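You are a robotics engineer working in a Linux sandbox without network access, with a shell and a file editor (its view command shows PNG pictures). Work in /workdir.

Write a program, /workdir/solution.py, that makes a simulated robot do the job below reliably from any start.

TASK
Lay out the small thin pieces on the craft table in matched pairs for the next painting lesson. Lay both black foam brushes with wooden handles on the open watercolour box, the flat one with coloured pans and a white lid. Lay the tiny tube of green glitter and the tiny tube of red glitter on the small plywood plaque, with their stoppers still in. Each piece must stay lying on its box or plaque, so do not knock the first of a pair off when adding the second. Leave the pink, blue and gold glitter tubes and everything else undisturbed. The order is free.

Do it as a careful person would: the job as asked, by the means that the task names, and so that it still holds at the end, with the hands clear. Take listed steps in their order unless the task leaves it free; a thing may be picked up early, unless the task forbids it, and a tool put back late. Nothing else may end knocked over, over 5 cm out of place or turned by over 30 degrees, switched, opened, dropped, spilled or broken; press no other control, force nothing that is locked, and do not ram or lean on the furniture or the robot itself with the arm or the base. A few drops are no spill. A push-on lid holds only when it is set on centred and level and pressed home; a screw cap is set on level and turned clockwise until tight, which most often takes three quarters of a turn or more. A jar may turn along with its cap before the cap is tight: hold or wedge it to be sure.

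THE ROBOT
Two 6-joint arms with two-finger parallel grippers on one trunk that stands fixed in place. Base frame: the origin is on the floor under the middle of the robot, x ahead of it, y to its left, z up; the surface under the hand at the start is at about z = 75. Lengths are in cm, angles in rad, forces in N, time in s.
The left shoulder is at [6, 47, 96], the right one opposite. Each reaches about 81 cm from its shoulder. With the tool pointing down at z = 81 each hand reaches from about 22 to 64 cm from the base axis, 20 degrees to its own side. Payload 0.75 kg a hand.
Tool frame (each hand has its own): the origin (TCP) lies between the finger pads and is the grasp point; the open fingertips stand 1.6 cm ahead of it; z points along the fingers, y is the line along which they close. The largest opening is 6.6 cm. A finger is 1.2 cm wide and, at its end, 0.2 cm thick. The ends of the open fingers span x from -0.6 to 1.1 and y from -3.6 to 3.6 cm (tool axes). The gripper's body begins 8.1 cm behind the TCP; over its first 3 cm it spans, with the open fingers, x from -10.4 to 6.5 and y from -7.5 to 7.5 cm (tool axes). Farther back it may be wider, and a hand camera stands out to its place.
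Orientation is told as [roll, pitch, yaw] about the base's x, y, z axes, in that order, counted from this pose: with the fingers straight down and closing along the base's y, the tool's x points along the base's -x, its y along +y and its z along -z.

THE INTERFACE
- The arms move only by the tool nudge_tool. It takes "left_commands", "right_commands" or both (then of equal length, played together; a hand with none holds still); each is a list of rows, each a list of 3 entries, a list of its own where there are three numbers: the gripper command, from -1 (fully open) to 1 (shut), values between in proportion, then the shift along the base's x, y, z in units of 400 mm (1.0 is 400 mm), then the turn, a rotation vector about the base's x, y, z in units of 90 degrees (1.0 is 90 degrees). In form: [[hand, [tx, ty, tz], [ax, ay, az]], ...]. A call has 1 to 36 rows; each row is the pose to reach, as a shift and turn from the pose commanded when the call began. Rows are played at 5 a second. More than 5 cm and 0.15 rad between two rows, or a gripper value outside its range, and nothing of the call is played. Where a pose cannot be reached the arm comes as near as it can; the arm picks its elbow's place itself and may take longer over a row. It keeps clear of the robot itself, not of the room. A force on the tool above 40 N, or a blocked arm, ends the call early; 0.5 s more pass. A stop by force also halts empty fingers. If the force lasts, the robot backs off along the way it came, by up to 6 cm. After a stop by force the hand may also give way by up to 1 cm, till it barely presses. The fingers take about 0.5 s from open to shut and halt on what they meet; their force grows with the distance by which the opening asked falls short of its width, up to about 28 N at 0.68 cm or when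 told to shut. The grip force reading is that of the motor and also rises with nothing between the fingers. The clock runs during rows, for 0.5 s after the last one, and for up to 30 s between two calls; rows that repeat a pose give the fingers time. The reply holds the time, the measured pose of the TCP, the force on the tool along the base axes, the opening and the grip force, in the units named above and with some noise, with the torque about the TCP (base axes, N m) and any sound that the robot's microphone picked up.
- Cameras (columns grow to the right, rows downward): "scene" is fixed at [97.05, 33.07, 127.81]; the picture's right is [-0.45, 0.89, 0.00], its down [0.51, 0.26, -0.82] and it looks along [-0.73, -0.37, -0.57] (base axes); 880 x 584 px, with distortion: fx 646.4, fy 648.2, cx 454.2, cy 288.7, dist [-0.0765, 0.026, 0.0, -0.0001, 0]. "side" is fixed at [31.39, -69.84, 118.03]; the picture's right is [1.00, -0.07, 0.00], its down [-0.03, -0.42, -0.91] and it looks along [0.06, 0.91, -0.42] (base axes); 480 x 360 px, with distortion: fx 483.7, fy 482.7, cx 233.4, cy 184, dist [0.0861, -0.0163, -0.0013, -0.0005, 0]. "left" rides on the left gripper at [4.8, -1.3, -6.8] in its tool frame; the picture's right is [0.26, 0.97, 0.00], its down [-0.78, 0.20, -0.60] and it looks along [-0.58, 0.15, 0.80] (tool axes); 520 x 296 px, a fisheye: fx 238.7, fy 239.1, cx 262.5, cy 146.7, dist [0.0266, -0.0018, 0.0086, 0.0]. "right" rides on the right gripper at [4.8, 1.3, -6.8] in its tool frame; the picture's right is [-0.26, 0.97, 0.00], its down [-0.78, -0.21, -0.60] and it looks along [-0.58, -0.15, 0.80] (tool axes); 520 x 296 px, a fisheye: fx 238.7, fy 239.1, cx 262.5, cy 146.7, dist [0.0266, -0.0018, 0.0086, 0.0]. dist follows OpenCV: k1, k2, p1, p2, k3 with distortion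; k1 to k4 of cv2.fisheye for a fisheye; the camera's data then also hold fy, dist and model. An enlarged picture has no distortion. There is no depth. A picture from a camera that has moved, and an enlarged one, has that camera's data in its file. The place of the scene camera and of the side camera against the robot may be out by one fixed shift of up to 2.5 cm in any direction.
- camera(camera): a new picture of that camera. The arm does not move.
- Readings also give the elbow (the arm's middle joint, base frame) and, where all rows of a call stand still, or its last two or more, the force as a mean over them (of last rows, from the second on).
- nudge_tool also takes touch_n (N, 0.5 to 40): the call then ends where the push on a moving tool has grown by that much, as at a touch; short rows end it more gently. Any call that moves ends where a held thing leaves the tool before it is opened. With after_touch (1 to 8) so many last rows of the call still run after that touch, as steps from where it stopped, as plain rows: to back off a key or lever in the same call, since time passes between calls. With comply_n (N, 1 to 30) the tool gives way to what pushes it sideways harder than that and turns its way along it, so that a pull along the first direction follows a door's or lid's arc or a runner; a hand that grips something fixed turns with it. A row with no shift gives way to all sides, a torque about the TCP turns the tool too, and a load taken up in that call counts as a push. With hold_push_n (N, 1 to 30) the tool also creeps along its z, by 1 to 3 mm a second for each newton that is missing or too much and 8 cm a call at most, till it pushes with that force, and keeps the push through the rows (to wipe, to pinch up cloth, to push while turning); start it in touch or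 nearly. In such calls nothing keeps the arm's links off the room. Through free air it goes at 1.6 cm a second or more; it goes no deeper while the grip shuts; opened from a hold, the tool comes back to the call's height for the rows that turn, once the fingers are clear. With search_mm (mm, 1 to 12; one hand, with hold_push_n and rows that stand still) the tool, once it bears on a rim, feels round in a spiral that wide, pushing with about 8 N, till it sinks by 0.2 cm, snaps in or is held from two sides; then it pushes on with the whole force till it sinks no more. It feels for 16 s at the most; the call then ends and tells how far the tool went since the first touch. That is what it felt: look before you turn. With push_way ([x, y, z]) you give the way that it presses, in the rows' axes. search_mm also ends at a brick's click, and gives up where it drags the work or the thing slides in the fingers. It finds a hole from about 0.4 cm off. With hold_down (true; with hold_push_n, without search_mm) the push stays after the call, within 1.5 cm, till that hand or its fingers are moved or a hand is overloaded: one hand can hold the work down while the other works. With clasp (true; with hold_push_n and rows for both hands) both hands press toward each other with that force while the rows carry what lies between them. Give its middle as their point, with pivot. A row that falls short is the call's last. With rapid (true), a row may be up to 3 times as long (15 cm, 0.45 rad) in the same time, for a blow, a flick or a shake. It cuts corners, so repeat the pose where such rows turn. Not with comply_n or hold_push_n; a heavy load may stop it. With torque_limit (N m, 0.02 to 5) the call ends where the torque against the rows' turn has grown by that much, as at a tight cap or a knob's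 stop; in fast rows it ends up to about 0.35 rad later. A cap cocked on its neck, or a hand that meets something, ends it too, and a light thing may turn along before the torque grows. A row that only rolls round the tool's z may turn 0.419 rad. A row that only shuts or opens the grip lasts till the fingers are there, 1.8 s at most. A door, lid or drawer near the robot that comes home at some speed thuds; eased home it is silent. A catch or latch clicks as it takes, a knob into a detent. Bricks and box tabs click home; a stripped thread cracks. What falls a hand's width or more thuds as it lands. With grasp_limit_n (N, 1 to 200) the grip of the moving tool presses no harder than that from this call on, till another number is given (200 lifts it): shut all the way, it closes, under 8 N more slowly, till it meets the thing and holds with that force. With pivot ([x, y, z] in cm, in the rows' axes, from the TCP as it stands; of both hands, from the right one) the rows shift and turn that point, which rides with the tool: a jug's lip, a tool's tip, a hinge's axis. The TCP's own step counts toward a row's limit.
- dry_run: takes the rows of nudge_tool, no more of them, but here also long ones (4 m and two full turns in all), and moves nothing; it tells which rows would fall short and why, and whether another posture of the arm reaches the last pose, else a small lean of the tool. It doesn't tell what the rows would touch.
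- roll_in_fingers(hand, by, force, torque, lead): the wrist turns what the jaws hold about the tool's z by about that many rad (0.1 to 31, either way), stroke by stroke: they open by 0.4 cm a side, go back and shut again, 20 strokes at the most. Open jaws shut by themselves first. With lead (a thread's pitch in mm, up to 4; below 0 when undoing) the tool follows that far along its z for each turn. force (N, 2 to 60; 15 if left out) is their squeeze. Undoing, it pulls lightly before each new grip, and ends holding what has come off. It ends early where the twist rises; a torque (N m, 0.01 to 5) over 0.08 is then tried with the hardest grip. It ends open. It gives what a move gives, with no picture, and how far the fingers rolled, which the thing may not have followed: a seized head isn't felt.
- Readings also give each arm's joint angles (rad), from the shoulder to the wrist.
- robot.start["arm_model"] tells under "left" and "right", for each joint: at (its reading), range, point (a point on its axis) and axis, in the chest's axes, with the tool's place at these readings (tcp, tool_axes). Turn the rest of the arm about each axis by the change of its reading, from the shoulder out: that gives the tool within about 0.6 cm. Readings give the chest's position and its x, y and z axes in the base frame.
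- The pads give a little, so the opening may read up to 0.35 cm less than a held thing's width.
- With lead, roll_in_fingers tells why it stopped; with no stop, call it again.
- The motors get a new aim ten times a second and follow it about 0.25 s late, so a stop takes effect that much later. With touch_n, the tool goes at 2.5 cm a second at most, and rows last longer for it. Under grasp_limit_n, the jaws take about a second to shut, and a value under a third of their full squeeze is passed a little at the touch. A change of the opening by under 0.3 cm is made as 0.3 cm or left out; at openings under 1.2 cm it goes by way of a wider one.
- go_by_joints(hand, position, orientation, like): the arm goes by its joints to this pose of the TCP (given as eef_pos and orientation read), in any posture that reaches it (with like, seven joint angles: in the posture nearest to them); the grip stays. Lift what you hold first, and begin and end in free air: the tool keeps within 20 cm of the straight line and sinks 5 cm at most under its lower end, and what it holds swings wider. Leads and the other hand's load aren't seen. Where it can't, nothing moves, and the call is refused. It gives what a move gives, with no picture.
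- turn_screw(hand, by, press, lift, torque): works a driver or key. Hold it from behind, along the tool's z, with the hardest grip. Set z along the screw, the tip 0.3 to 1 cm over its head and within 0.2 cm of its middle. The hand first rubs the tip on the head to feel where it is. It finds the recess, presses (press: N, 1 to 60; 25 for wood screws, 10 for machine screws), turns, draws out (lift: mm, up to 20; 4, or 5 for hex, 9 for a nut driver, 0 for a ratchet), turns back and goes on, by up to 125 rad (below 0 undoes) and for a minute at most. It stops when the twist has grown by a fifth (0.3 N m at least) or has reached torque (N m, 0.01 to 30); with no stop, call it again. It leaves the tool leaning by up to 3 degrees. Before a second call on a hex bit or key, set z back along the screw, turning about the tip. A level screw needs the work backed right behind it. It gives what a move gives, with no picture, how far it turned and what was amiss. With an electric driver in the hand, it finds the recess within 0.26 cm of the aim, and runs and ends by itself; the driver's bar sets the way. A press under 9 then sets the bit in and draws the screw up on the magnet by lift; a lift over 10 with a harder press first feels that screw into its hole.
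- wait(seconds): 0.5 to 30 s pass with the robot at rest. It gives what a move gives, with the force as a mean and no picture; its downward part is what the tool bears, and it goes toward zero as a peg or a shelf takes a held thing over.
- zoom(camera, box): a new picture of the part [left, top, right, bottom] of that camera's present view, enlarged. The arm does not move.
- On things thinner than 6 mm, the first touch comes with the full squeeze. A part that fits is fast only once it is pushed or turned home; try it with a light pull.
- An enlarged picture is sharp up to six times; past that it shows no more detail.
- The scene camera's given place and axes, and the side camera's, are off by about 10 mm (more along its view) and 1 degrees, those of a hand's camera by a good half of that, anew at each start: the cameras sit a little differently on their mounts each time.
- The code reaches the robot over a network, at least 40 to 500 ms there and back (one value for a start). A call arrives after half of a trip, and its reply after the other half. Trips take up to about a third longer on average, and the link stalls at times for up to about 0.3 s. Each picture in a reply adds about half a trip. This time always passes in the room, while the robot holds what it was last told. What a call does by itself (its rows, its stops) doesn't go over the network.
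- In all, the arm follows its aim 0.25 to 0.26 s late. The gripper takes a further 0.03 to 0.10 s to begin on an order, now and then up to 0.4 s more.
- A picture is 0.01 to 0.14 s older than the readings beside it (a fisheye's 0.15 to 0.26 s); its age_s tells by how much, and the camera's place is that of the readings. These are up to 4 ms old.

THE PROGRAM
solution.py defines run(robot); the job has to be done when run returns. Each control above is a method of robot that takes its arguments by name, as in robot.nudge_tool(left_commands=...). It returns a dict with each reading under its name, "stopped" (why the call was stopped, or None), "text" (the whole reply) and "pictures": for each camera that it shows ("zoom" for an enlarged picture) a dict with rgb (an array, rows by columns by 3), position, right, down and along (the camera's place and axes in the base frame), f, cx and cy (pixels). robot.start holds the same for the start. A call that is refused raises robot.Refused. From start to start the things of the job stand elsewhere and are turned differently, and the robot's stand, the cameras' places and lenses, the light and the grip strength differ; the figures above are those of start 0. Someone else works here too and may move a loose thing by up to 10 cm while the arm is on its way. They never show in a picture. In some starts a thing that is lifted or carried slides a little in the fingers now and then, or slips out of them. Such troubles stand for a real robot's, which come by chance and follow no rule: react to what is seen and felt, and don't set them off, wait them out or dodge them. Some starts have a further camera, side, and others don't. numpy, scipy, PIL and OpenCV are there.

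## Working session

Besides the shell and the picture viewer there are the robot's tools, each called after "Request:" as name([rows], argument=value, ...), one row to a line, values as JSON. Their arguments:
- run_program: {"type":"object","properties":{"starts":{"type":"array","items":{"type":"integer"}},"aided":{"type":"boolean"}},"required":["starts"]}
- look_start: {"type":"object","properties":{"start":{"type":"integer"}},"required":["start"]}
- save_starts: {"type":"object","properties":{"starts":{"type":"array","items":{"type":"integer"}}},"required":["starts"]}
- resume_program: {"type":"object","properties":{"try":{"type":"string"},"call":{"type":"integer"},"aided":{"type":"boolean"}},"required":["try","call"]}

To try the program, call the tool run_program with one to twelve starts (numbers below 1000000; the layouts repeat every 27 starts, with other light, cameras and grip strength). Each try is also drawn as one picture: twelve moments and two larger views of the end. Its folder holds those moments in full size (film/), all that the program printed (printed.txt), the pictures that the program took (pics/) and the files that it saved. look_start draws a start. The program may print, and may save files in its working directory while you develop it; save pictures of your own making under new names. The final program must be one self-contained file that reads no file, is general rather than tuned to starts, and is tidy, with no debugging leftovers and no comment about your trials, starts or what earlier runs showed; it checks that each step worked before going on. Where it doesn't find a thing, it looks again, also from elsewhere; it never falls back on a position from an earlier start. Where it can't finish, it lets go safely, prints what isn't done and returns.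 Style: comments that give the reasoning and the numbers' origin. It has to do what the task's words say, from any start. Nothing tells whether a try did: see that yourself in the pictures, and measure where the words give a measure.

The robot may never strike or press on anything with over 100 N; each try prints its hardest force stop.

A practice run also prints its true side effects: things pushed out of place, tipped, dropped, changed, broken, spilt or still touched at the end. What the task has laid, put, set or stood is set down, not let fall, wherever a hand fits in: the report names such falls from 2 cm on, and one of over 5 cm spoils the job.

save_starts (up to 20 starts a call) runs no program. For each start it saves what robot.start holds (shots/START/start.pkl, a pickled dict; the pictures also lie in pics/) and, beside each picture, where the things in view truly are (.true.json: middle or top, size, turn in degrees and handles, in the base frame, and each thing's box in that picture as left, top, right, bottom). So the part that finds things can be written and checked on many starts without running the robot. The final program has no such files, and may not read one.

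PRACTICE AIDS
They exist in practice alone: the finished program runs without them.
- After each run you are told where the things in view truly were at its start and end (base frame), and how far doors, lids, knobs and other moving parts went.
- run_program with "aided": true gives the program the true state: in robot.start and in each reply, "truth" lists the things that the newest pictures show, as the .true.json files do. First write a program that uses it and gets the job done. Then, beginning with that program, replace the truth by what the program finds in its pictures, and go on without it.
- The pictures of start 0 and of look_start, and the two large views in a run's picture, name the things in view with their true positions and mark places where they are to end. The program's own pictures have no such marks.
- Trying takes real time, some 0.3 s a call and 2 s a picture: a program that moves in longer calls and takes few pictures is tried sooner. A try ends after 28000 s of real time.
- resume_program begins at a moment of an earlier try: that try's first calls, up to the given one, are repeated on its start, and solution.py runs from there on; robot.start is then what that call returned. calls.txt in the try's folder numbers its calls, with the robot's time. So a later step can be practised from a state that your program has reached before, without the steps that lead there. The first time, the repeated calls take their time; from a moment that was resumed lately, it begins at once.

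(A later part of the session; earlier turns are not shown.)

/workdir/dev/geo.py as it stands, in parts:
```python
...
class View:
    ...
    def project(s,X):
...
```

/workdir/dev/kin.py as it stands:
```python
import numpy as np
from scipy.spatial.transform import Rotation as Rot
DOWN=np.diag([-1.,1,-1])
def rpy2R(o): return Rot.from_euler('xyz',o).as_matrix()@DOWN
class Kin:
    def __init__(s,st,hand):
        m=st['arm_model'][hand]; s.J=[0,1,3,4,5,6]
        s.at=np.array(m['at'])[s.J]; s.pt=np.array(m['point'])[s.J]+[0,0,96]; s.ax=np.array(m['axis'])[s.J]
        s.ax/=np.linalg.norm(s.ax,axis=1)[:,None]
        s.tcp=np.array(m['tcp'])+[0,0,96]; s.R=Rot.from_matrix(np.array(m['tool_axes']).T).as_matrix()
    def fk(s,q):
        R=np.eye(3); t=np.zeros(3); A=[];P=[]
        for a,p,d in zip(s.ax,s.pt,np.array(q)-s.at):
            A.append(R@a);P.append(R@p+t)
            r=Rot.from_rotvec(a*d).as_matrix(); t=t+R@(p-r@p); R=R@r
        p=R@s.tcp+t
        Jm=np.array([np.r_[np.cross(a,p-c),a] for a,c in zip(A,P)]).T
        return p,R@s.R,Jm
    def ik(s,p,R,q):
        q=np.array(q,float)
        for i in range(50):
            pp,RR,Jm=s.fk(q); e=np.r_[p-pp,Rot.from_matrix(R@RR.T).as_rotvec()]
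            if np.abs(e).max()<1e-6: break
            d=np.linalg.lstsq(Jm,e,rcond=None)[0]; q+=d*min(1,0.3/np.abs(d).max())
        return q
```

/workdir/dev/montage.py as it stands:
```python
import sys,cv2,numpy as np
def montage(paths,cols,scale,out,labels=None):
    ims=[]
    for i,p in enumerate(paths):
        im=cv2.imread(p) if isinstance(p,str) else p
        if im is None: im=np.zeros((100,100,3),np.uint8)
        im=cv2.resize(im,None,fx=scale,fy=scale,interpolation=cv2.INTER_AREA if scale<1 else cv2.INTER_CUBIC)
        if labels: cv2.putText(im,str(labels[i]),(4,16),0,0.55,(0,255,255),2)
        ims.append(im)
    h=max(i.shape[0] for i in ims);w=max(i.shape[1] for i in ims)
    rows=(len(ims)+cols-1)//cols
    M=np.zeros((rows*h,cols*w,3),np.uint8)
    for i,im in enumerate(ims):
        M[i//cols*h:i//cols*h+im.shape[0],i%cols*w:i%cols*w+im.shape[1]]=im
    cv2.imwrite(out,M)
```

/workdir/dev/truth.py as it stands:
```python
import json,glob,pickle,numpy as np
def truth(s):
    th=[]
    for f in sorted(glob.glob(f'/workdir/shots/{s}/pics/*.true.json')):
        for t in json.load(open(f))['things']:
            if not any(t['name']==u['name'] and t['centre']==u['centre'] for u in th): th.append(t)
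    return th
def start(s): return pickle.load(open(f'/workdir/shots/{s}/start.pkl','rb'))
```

View /workdir/view/m1.png

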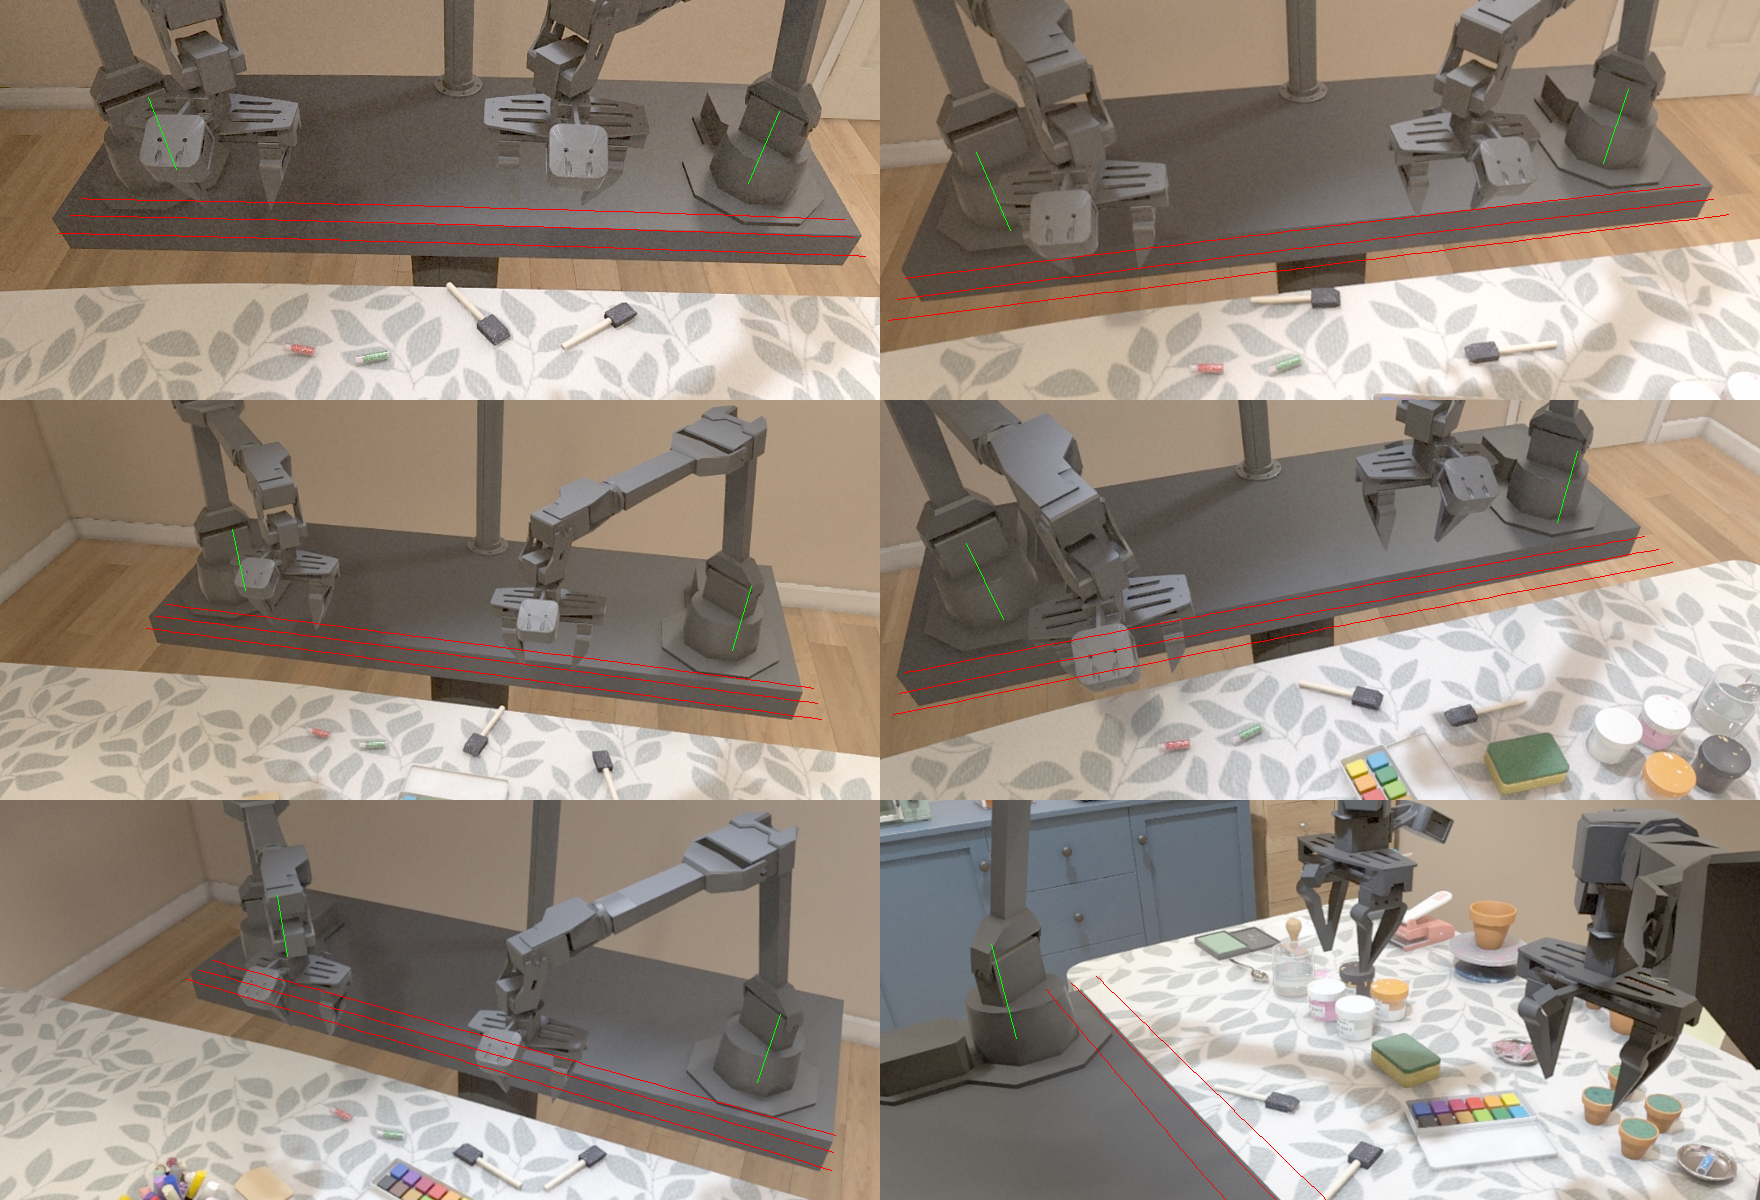

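```bash
cd /workdir; cat > solution.py <<'E'
import numpy as np, pickle, sys
sys.path.insert(0,'/workdir/dev')
from kin import *
from geo import View
LOG=[]
def run(robot):
    st=robot.start; cur=st
    cmd={h:[np.array(st[h+'_eef_pos']),DOWN.copy()] for h in('left','right')}
    def call(name,tag=None,**kw):
        r=getattr(robot,name)(**kw); LOG.append((name,tag,kw,r,cur)); return r
    def rows_to(hand,p,R,grip,step=2.5,hold=2):
        d=np.array(p)-cmd[hand][0]; w=Rot.from_matrix(R@cmd[hand][1].T).as_rotvec()
        n=max(1,int(np.ceil(max(np.linalg.norm(d)/step,np.linalg.norm(w)/0.12))))
        return [[grip,list(d*min(1,(i+1)/n)/40),list(w*min(1,(i+1)/n)/(np.pi/2))] for i in range(n+hold)]
    def move(hand,p,R,grip=-1,**kw):
        nonlocal cur
        rows=rows_to(hand,p,R,grip); cmd[hand]=[np.array(p,float),R]
        cur=call('nudge_tool',None,**{hand+'_commands':rows},**kw)
    RZ=lambda a,p=0,r=0: Rot.from_euler('ZXY',[a,r,p],degrees=True).as_matrix()@DOWN
    side=View(st['pictures']['side'])
    def sidepic(w,dz):
        u=side.project(np.array(cur['right_eef_pos'])+[0,0,dz]); call('zoom','side',camera='side',box=[int(u[0]-w),int(u[1]-w*.75),int(u[0]+w),int(u[1]+w*.75)])
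    move('left',[36,34,97],DOWN)
    for yaw in (0,90):
        move('right',[42,-26,90],RZ(yaw,*( (0,-30) if yaw==0 else (-30,0))),grip=-1 if yaw==0 else -0.2); sidepic(120,5); sidepic(45,0)
    move('right',[40,-30,95],DOWN)
    for h in('left','right'):
        for box in ([130,50,230,150],[300,50,400,150],[60,0,460,148],[40,0,480,180]):
            r=call('zoom','tip',camera=h,box=box); print({k:v for k,v in r['pictures']['zoom'].items() if k in('f','cx','cy')})
    move('left',[34,4,88],DOWN,grip=0)
    for yaw,pitch,roll in((90,0,0),(-90,0,0),(90,-15,0),(-90,-15,0),(0,0,0),(0,-15,0),(0,15,0),(45,0,0),(45,-15,0),(90,0,10),(90,0,-10)):
        o=[]
        for x in (27,24,22,20):
            R=RZ(yaw,pitch,roll)
            rows=rows_to('left',[x+6,-4,84],R,0,step=8,hold=0)[:20]
            for p in ([x,-4,84],[x,-4,80],[x,-4,76.6]): rows.append([0,list((np.array(p)-cmd['left'][0])/40),rows[-1][2]])
            r=call('dry_run',left_commands=rows); o.append(r['text'][-150:])
        print(yaw,pitch,roll,o)
    pickle.dump((st,LOG),open('log.pkl','wb'))
E
```

```text
(no output)
```

Request:
run_program(starts=[0], aided=true)

```text
start 0: the program ran to its end; ended at 34 s after 61 calls; force stops 0; side effects: none; picture: runs/005_start0/film.png
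truly, at the start (base frame, cm): foam brush middle [40.5, 1.9, 75.6], turned -65.0 degrees; paint box middle [56.0, 8.5, 75.8], turned 176.0 degrees; foam brush middle [38.0, 18.9, 75.6], turned -72.0 degrees; glitter tube middle [40.6, -10.1, 75.6], turned -170.0 degrees; plywood plaque middle [56.4, -17.7, 75.3], turned -161.0 degrees; glitter tube middle [39.7, -20.1, 75.6], turned 165.0 degrees; stopper middle [39.3, -22.4, 75.7], turned 165.0 degrees; stopper middle [41.3, -12.3, 75.7], turned -170.0 degrees; lemon yellow marker cap middle [68.0, -25.7, 83.8], turned -175.0 degrees; small cotton boll middle [63.7, -34.1, 78.8], turned 180.0 degrees; cotton boll middle [64.8, -31.2, 79.1], turned -180.0 degrees; statice sprig middle [64.1, -35.1, 79.3], turned 180.0 degrees; bunny tail middle [65.4, -32.7, 79.9], turned -180.0 degrees; white marker cap middle [68.7, -23.1, 83.9], turned 165.0 degrees; grey marker cap middle [69.3, -28.6, 84.5], turned -116.0 degrees; seed head middle [65.6, -35.4, 79.4], turned 180.0 degrees
truly, at the end (base frame, cm): foam brush middle [40.5, 1.9, 75.6], turned -65.0 degrees; paint box middle [56.0, 8.5, 75.8], turned 176.0 degrees; foam brush middle [38.0, 18.9, 75.6], turned -72.0 degrees; glitter tube middle [40.6, -10.1, 75.6], turned -170.0 degrees; plywood plaque middle [56.4, -17.7, 75.3], turned -161.0 degrees; glitter tube middle [39.7, -20.1, 75.6], turned 165.0 degrees; stopper middle [39.3, -22.4, 75.7], turned 165.0 degrees; stopper middle [41.3, -12.3, 75.7], turned -170.0 degrees; small cotton boll middle [63.7, -34.1, 78.8], turned 180.0 degrees; statice sprig middle [64.1, -35.1, 79.3], turned 180.0 degrees; bunny tail middle [65.4, -32.7, 79.9], turned -180.0 degrees; cotton boll middle [64.8, -31.2, 79.1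], turned -180.0 degrees; seed head middle [65.6, -35.4, 79.4], turned 180.0 degrees; lemon yellow marker cap middle [68.0, -25.7, 83.8], turned -175.0 degrees; straw flower middle [67.0, -34.6, 79.9], turned -180.0 degrees; grey marker cap middle [69.3, -28.6, 84.5], turned -116.0 degrees
 in reach', ' by 2.7 cm and 0.0 rad; no clear posture reaches the last pose from here; it does with the tool turned by [0.0, 0.244, -0.07] rad about the base axes)', "ld fall short: row 16, 17 (row 16: the arm would meet the robot's body; short by 3.4 cm and 0.0 rad; no clear posture reaches the last pose from here)"]
0 0 0 ['every row is in reach', 'every row is in reach', 'every row is in reach', 'by 2.0 cm and 0.0 rad; no clear posture reaches the last pose from here; it does with the tool turned by [-0.192, 0.192, 0.0] rad about the base axes)']
0 -15 0 ['every row is in reach', '0.8 cm and 0.0 rad; no clear posture reaches the last pose from here; it does with the tool turned by [-0.175, 0.192, -0.052] rad about the base axes)', '0.8 cm and 0.0 rad; no clear posture reaches the last pose from here; it does with the tool turned by [-0.175, 0.192, -0.052] rad about the base axes)', 'rt by 0.4 cm and 0.0 rad; no clear posture reaches the last pose from here; it does with the tool turned by [0.0, 0.524, 0.0] rad about the base axes)']
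0 15 0 ['every row is in reach', 'every row is in reach', 'every row is in reach', 'every row is in reach']
45 0 0 ['every row is in reach', 'every row is in reach', 'by 2.4 cm and 0.0 rad; no clear posture reaches the last pose from here; it does with the tool turned by [-0.192, 0.192, 0.0] rad about the base axes)', "ould fall short: row 9, 10 (row 9: the arm would meet the robot's body; short by 3.5 cm and 0.0 rad; no clear posture reaches the last pose from here)"]
45 -15 0 ['every row is in reach', 'every row is in reach', 'by 0.5 cm and 0.0 rad; no clear posture reaches the last pose from here; it does with the tool turned by [-0.367, 0.367, 0.0] rad about the base axes)', "ould fall short: row 9, 10 (row 9: the arm would meet the robot's body; short by 3.5 cm and 0.0 rad; no clear posture reaches the last pose from here)"]
90 0 10 ['every row is in reach', 'every row is in reach', 'every row is in reach', "ld fall short: row 16, 17 (row 16: the arm would meet the robot's body; short by 3.5 cm and 0.0 rad; no clear posture reaches the last pose from here)"]
90 0 -10 ['every row is in reach', 'every row is in reach', 'rt by 0.5 cm and 0.0 rad; no clear posture reaches the last pose from here; it does with the tool turned by [0.0, 0.262, 0.0] rad about the base axes)', "ld fall short: row 16, 17 (row 16: the arm would meet the robot's body; short by 3.3 cm and 0.0 rad; no clear posture reaches the last pose from here)"]
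```

```bash
cd /workdir; head -11 runs/005_start0/printed.txt | cut -c1-420; python3 -c "
import sys,pickle; sys.path.insert(0,'dev')
from montage import *; from geo import *; from kin import rpy2R
st,LOG=pickle.load(open('runs/005_start0/log.pkl','rb'))
ims=[]
for n,t,kw,r,cur in LOG:
    if t=='side':
        v=View(r['pictures']['zoom']); im=(255*(v.rgb[...,::-1]/255.)**.6).astype(np.uint8).copy()
        R=rpy2R(cur['right_orientation']); p=np.array(cur['right_eef_pos'])
        for a,c in zip(np.eye(3),((0,0,255),(0,255,0),(255,0,0))):
            for k in range(-8,9): cv2.circle(im,tuple(v.project(p+R@a*k).round().astype(int)),2,c,-1)
        ims.append(im)
montage(ims,2,1.4,'view/m1.png')
montage([(255*(r['pictures']['zoom']['rgb'][...,::-1]/255.)**.6).astype(np.uint8) for n,t,kw,r,c in LOG if t=='tip'],4,0.8,'view/m2.png')
"
```

```text
{'f': 1011.6, 'cx': 658.6, 'cy': 492.2}
{'f': 993.3, 'cx': -157.3, 'cy': 490.1}
{'f': 204.8, 'cx': 265.2, 'cy': 355.1}
{'f': 173.2, 'cx': 265.3, 'cy': 330.5}
{'f': 1011.6, 'cx': 658.6, 'cy': 492.2}
{'f': 993.3, 'cx': -157.3, 'cy': 490.1}
{'f': 204.8, 'cx': 265.2, 'cy': 355.1}
{'f': 173.2, 'cx': 265.3, 'cy': 330.5}
90 0 0 ['every row is in reach', 'every row is in reach', 'by 2.1 cm and 0.0 rad; no clear posture reaches the last pose from here; it does with the tool turned by [-0.192, 0.192, 0.0] rad about the base axes)', "ld fall short: row 16, 17 (row 16: the arm would meet the robot's body; short by 3.1 cm and 0.0 rad; no clear posture reaches the last pose from here)"]
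-90 0 0 ['every row is in reach', 'every row is in reach', 'rt by 1.7 cm and 0.0 rad; no clear posture reaches the last pose from here; it does with the tool turned by [0.0, 0.262, 0.0] rad about the base axes)', "ld fall short: row 16, 17 (row 16: the arm would meet the robot's body; short by 3.3 cm and 0.0 rad; no clear posture reaches the last pose from here)"]
90 -15 0 ['ow 12, 13, 14, 15 (row 12: joint 2 at its end (1 is at the shoulder); short by 0.4 cm and 0.052 rad; another posture of the arm reaches the last pose)', 'all short: row 14 (row 14: joint 2 at its end (1 is at the shoulder); short by 0.8 cm and 0.122 rad; another posture of the arm reaches the last pose)', ' 2.8 cm and 0.0 rad; no clear posture reaches the last pose from here; it does with the tool turned b
```

View /workdir/view/m1.png

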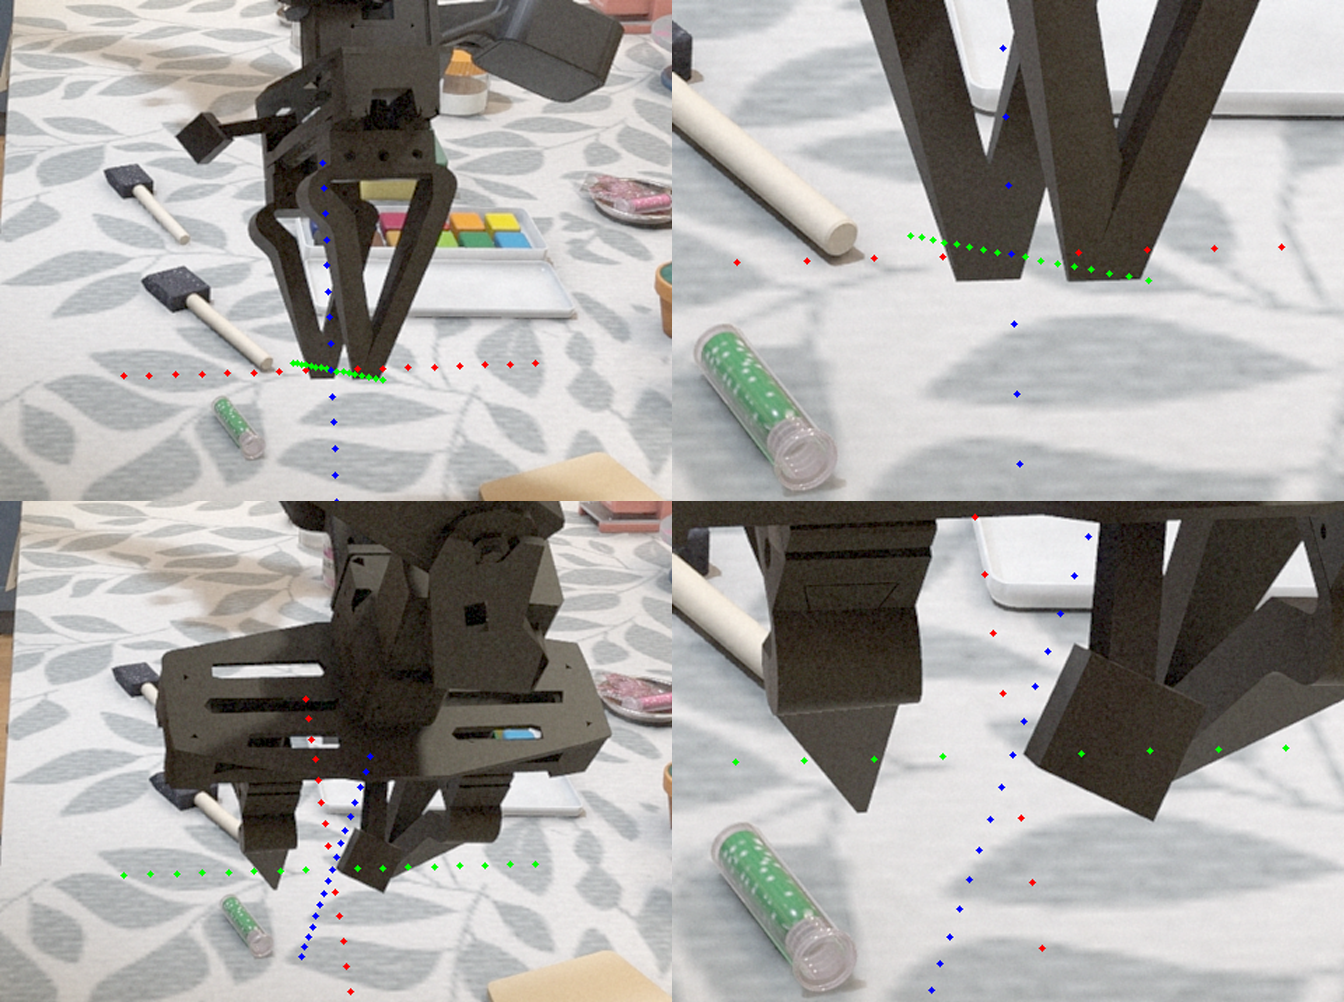

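View /workdir/view/m2.png

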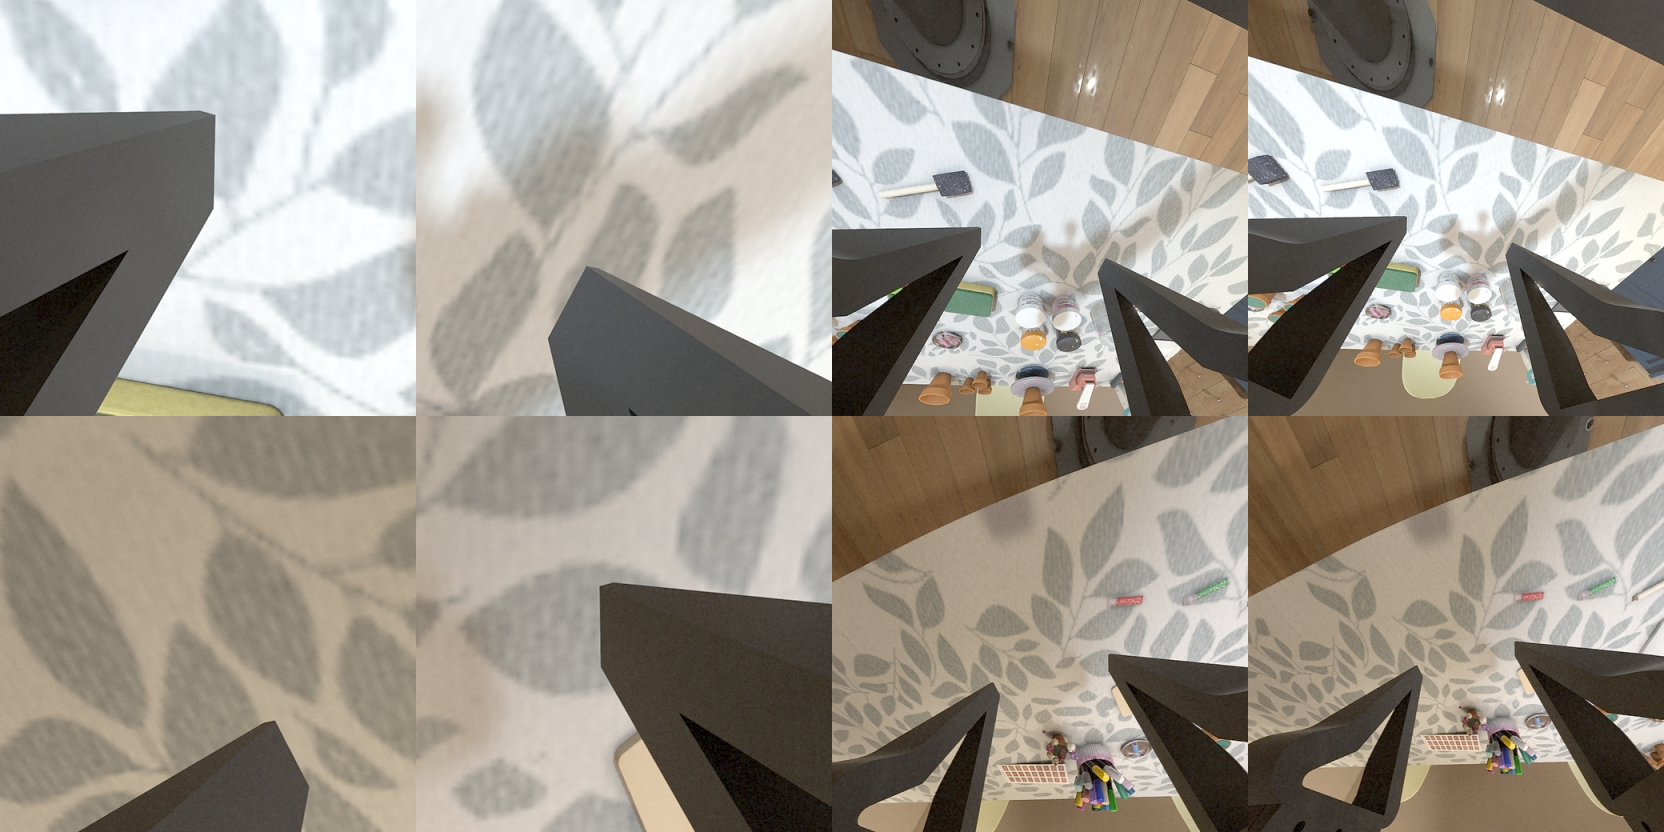

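```bash
cd /workdir; cat > dev/t4.py <<'E'
import pickle,sys,numpy as np
sys.path.insert(0,'dev')
from kin import *
from truth import *
np.set_printoptions(precision=3,suppress=True,linewidth=200)
for run in ('004_start0','004_start27','004_start54'):
  for hand in('left','right'):
    st,LOG=pickle.load(open(f'runs/{run}/log.pkl','rb')); K=Kin(st,hand)
    Q=[];QC=[]
    for name,tag,kw,r,cmd in LOG:
        if hand+'_commands' in kw and tag=='small':
            q=np.array(r[hand+'_joint angles'])[K.J]; QC.append(K.ik(*cmd[hand],q)); Q.append(q)
    Q,QC=np.array(Q),np.array(QC); d=np.diff(Q,axis=0); dc=np.diff(QC,axis=0); lag=(QC-Q)[1:]
    o=[]
    for j in (0,1,2,4,5):
        up=(d[:,j]>.6*dc[:,j])&(dc[:,j]>.002); dn=(d[:,j]<.6*dc[:,j])&(dc[:,j]<-.002)
        a,b=np.median(lag[up,j]),np.median(lag[dn,j]); o.append('j%d m%.3f h%.4f'%(j,(a+b)/2,(a-b)/2))
    print(run,hand,o)
# needed lean: pitch along brush, roll<=20 at place
S={'L':np.array([6,47,96.]),'R':np.array([6,-47,96.])}
def wd(h,p,yaw,roll,pitch):
    z=Rot.from_euler('ZXY',[yaw,roll,pitch],degrees=True).apply([0,0,1]); return np.linalg.norm(np.array(p)+21.6*z-S[h])
for s in range(27):
    th=truth(s); P=[t for t in th if t['name']=='paint box'][0]; B=[t for t in th if t['name']=='foam brush']
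    a=np.radians(P['yaw']); u=np.array([np.cos(a),np.sin(a)]); n=np.array([-u[1],u[0]]); c=np.array(P['centre'][:2])
    o=f'{s:2d} {c} {P["yaw"]:5.0f} '
    for off in(-4.85,-1.45,3.35):
        for h in 'LR':
            best=min([(p*p+2*r*r,p,r) for p in range(-45,46,5) for r in range(-25,26,5) for sh in(-1.5,1.5) if wd(h,[*(c+n*off+u*sh),76.7],P['yaw'],r,p)<58.5],default=(0,99,99))
            o+='%s%3d/%3d '%(h,best[1],best[2])
        o+='| '
    print(o,[(round(np.linalg.norm(b['centre'][:2]-S['L'][:2])),round(np.linalg.norm(b['centre'][:2]-S['R'][:2]))) for b in B])
E
python3 dev/t4.py
```

```text
004_start0 left ['j0 m0.001 h0.0023', 'j1 m-0.006 h0.0220', 'j2 m-0.005 h0.0078', 'j4 m-0.013 h0.0041', 'j5 m0.006 h0.0039']
004_start0 right ['j0 m-0.001 h0.0026', 'j1 m-0.014 h0.0213', 'j2 m0.001 h0.0089', 'j4 m-0.010 h0.0037', 'j5 m-0.002 h0.0029']
004_start27 left ['j0 m-0.001 h0.0024', 'j1 m-0.006 h0.0223', 'j2 m-0.003 h0.0080', 'j4 m-0.012 h0.0045', 'j5 m0.003 h0.0038']
004_start27 right ['j0 m-0.001 h0.0028', 'j1 m-0.007 h0.0230', 'j2 m-0.008 h0.0100', 'j4 m-0.006 h0.0039', 'j5 m-0.003 h0.0035']
004_start54 left ['j0 m-0.001 h0.0023', 'j1 m-0.012 h0.0215', 'j2 m-0.000 h0.0082', 'j4 m-0.010 h0.0034', 'j5 m0.005 h0.0040']
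004_start54 right ['j0 m-0.000 h0.0028', 'j1 m-0.007 h0.0221', 'j2 m-0.009 h0.0087', 'j4 m-0.005 h0.0035', 'j5 m0.002 h0.0038']
 0 [56.   8.5]   176 L  5/  0 R 99/ 99 | L  5/  5 R 99/ 99 | L 15/  5 R 30/-25 |  [(57, 60), (43, 73)]
 1 [48.5 12.3]  -103 L  0/  0 R 35/  0 | L  0/  0 R 35/ 10 | L  0/  0 R 45/ 10 |  [(47, 60), (33, 73)]
 2 [45.2  5.6]    87 L  0/ -5 R-25/-10 | L  0/  0 R-20/ -5 | L  0/  0 R-10/ -5 |  [(50, 52), (36, 78)]
 3 [45.9  5.4]    88 L  5/ -5 R-25/-10 | L  0/  0 R-20/-10 | L  0/  0 R-15/  0 |  [(45, 59), (35, 82)]
 4 [53.7  0.4]   176 L 10/  5 R 25/-25 | L 15/ 10 R 15/-20 | L 25/ 15 R 15/-10 |  [(54, 64), (42, 66)]
 5 [49.3  7.8]    80 L 10/ -5 R-35/-15 | L  5/  0 R-30/-10 | L  0/  0 R-25/ -5 |  [(49, 53), (41, 64)]
 6 [50.7  6.3]     3 L-15/ -5 R-20/ 10 | L -5/ -5 R-15/ 20 | L  0/  0 R-30/ 25 |  [(48, 55), (35, 72)]
 7 [47.9  0.8]     5 L-15/-15 R -5/  0 | L-15/ -5 R-10/  5 | L -5/  0 R-15/ 10 |  [(47, 56), (42, 73)]
 8 [47.   2.6]   177 L  0/  0 R 15/-20 | L  0/  0 R 10/-15 | L 10/  5 R  5/ -5 |  [(59, 47), (43, 65)]
 9 [48.7  3.2]   -80 L  0/  0 R 10/  5 | L -5/  0 R 15/ 10 | L-10/  5 R 25/ 15 |  [(53, 48), (53, 60)]
10 [48.9  5.4]  -102 L  0/  0 R 15/  5 | L  0/  0 R 20/  5 | L-10/  5 R 25/ 10 |  [(46, 66), (33, 76)]
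11 [55.4  2.2]   -24 L-25/ -5 R-10/ 15 | L-20/ -5 R-10/ 25 | L-15/ -5 R 99/ 99 |  [(51, 58), (43, 67)]
12 [54.2 -1.3]     8 L-40/-25 R-10/  5 | L-25/-20 R-20/  0 | L-15/-10 R-25/ 10 |  [(42, 63), (48, 77)]
13 [49.  6.]   -90 L  0/  0 R 20/  0 | L  0/  0 R 20/ 10 | L -5/  5 R 30/ 15 |  [(48, 56), (35, 69)]
14 [48.2  0. ]    97 L 15/-10 R-15/-15 | L 15/  0 R-15/ -5 | L  5/ -5 R -5/  0 |  [(51, 60), (33, 73)]
15 [50.1  6.3]   155 L  0/  0 R 99/ 99 | L  0/  0 R 99/ 99 | L  5/  0 R  0/-20 |  [(46, 61), (30, 80)]
16 [49. 11.]   -90 L  0/  0 R 25/ 15 | L  0/  0 R 35/ 15 | L  0/  0 R 45/ 20 |  [(49, 62), (37, 77)]
17 [54.2 -4.5]    -8 L-45/-20 R -5/  0 | L-35/-15 R-10/  5 | L-25/-10 R-15/ 15 |  [(57, 55), (46, 72)]
18 [46.9  6. ]    91 L  5/ -5 R-30/-15 | L  0/  0 R-25/-10 | L  0/  0 R-15/ -5 |  [(47, 56), (44, 76)]
19 [51.8  3. ]     7 L-20/-15 R-15/  5 | L-15/-10 R-20/ 10 | L -5/ -5 R-30/ 15 |  [(54, 53), (46, 75)]
20 [56.1  8.4]  -162 L  0/  0 R 99/ 99 | L 10/  5 R 45/-25 | L 15/ 15 R 40/-10 |  [(53, 59), (39, 76)]
21 [47.  -7.8]   173 L 15/ 10 R  0/ -5 | L 25/ 10 R  0/  0 | L 30/ 20 R  0/  0 |  [(50, 50), (36, 73)]
22 [50.9  6.5]  -103 L  0/  0 R 20/ 10 | L -5/  0 R 25/ 10 | L-10/ 10 R 30/ 15 |  [(57, 44), (42, 74)]
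23 [46.6  2.2]    98 L 10/ -5 R-25/-10 | L  5/ -5 R-15/-10 | L  0/  0 R -5/ -5 |  [(55, 48), (27, 80)]
24 [44.  1.]   -90 L  0/  0 R  0/  0 | L  0/  0 R  5/  0 | L -5/  5 R 10/  5 |  [(55, 44), (48, 60)]
25 [57.3  6.5]   101 L 25/-15 R 99/ 99 | L 20/-10 R 99/ 99 | L 10/ -5 R-30/-25 |  [(53, 58), (33, 77)]
26 [53.9 10.6]   178 L  0/  0 R 99/ 99 | L  0/  0 R 99/ 99 | L  5/  5 R 35/-25 |  [(46, 58), (40, 75)]
```

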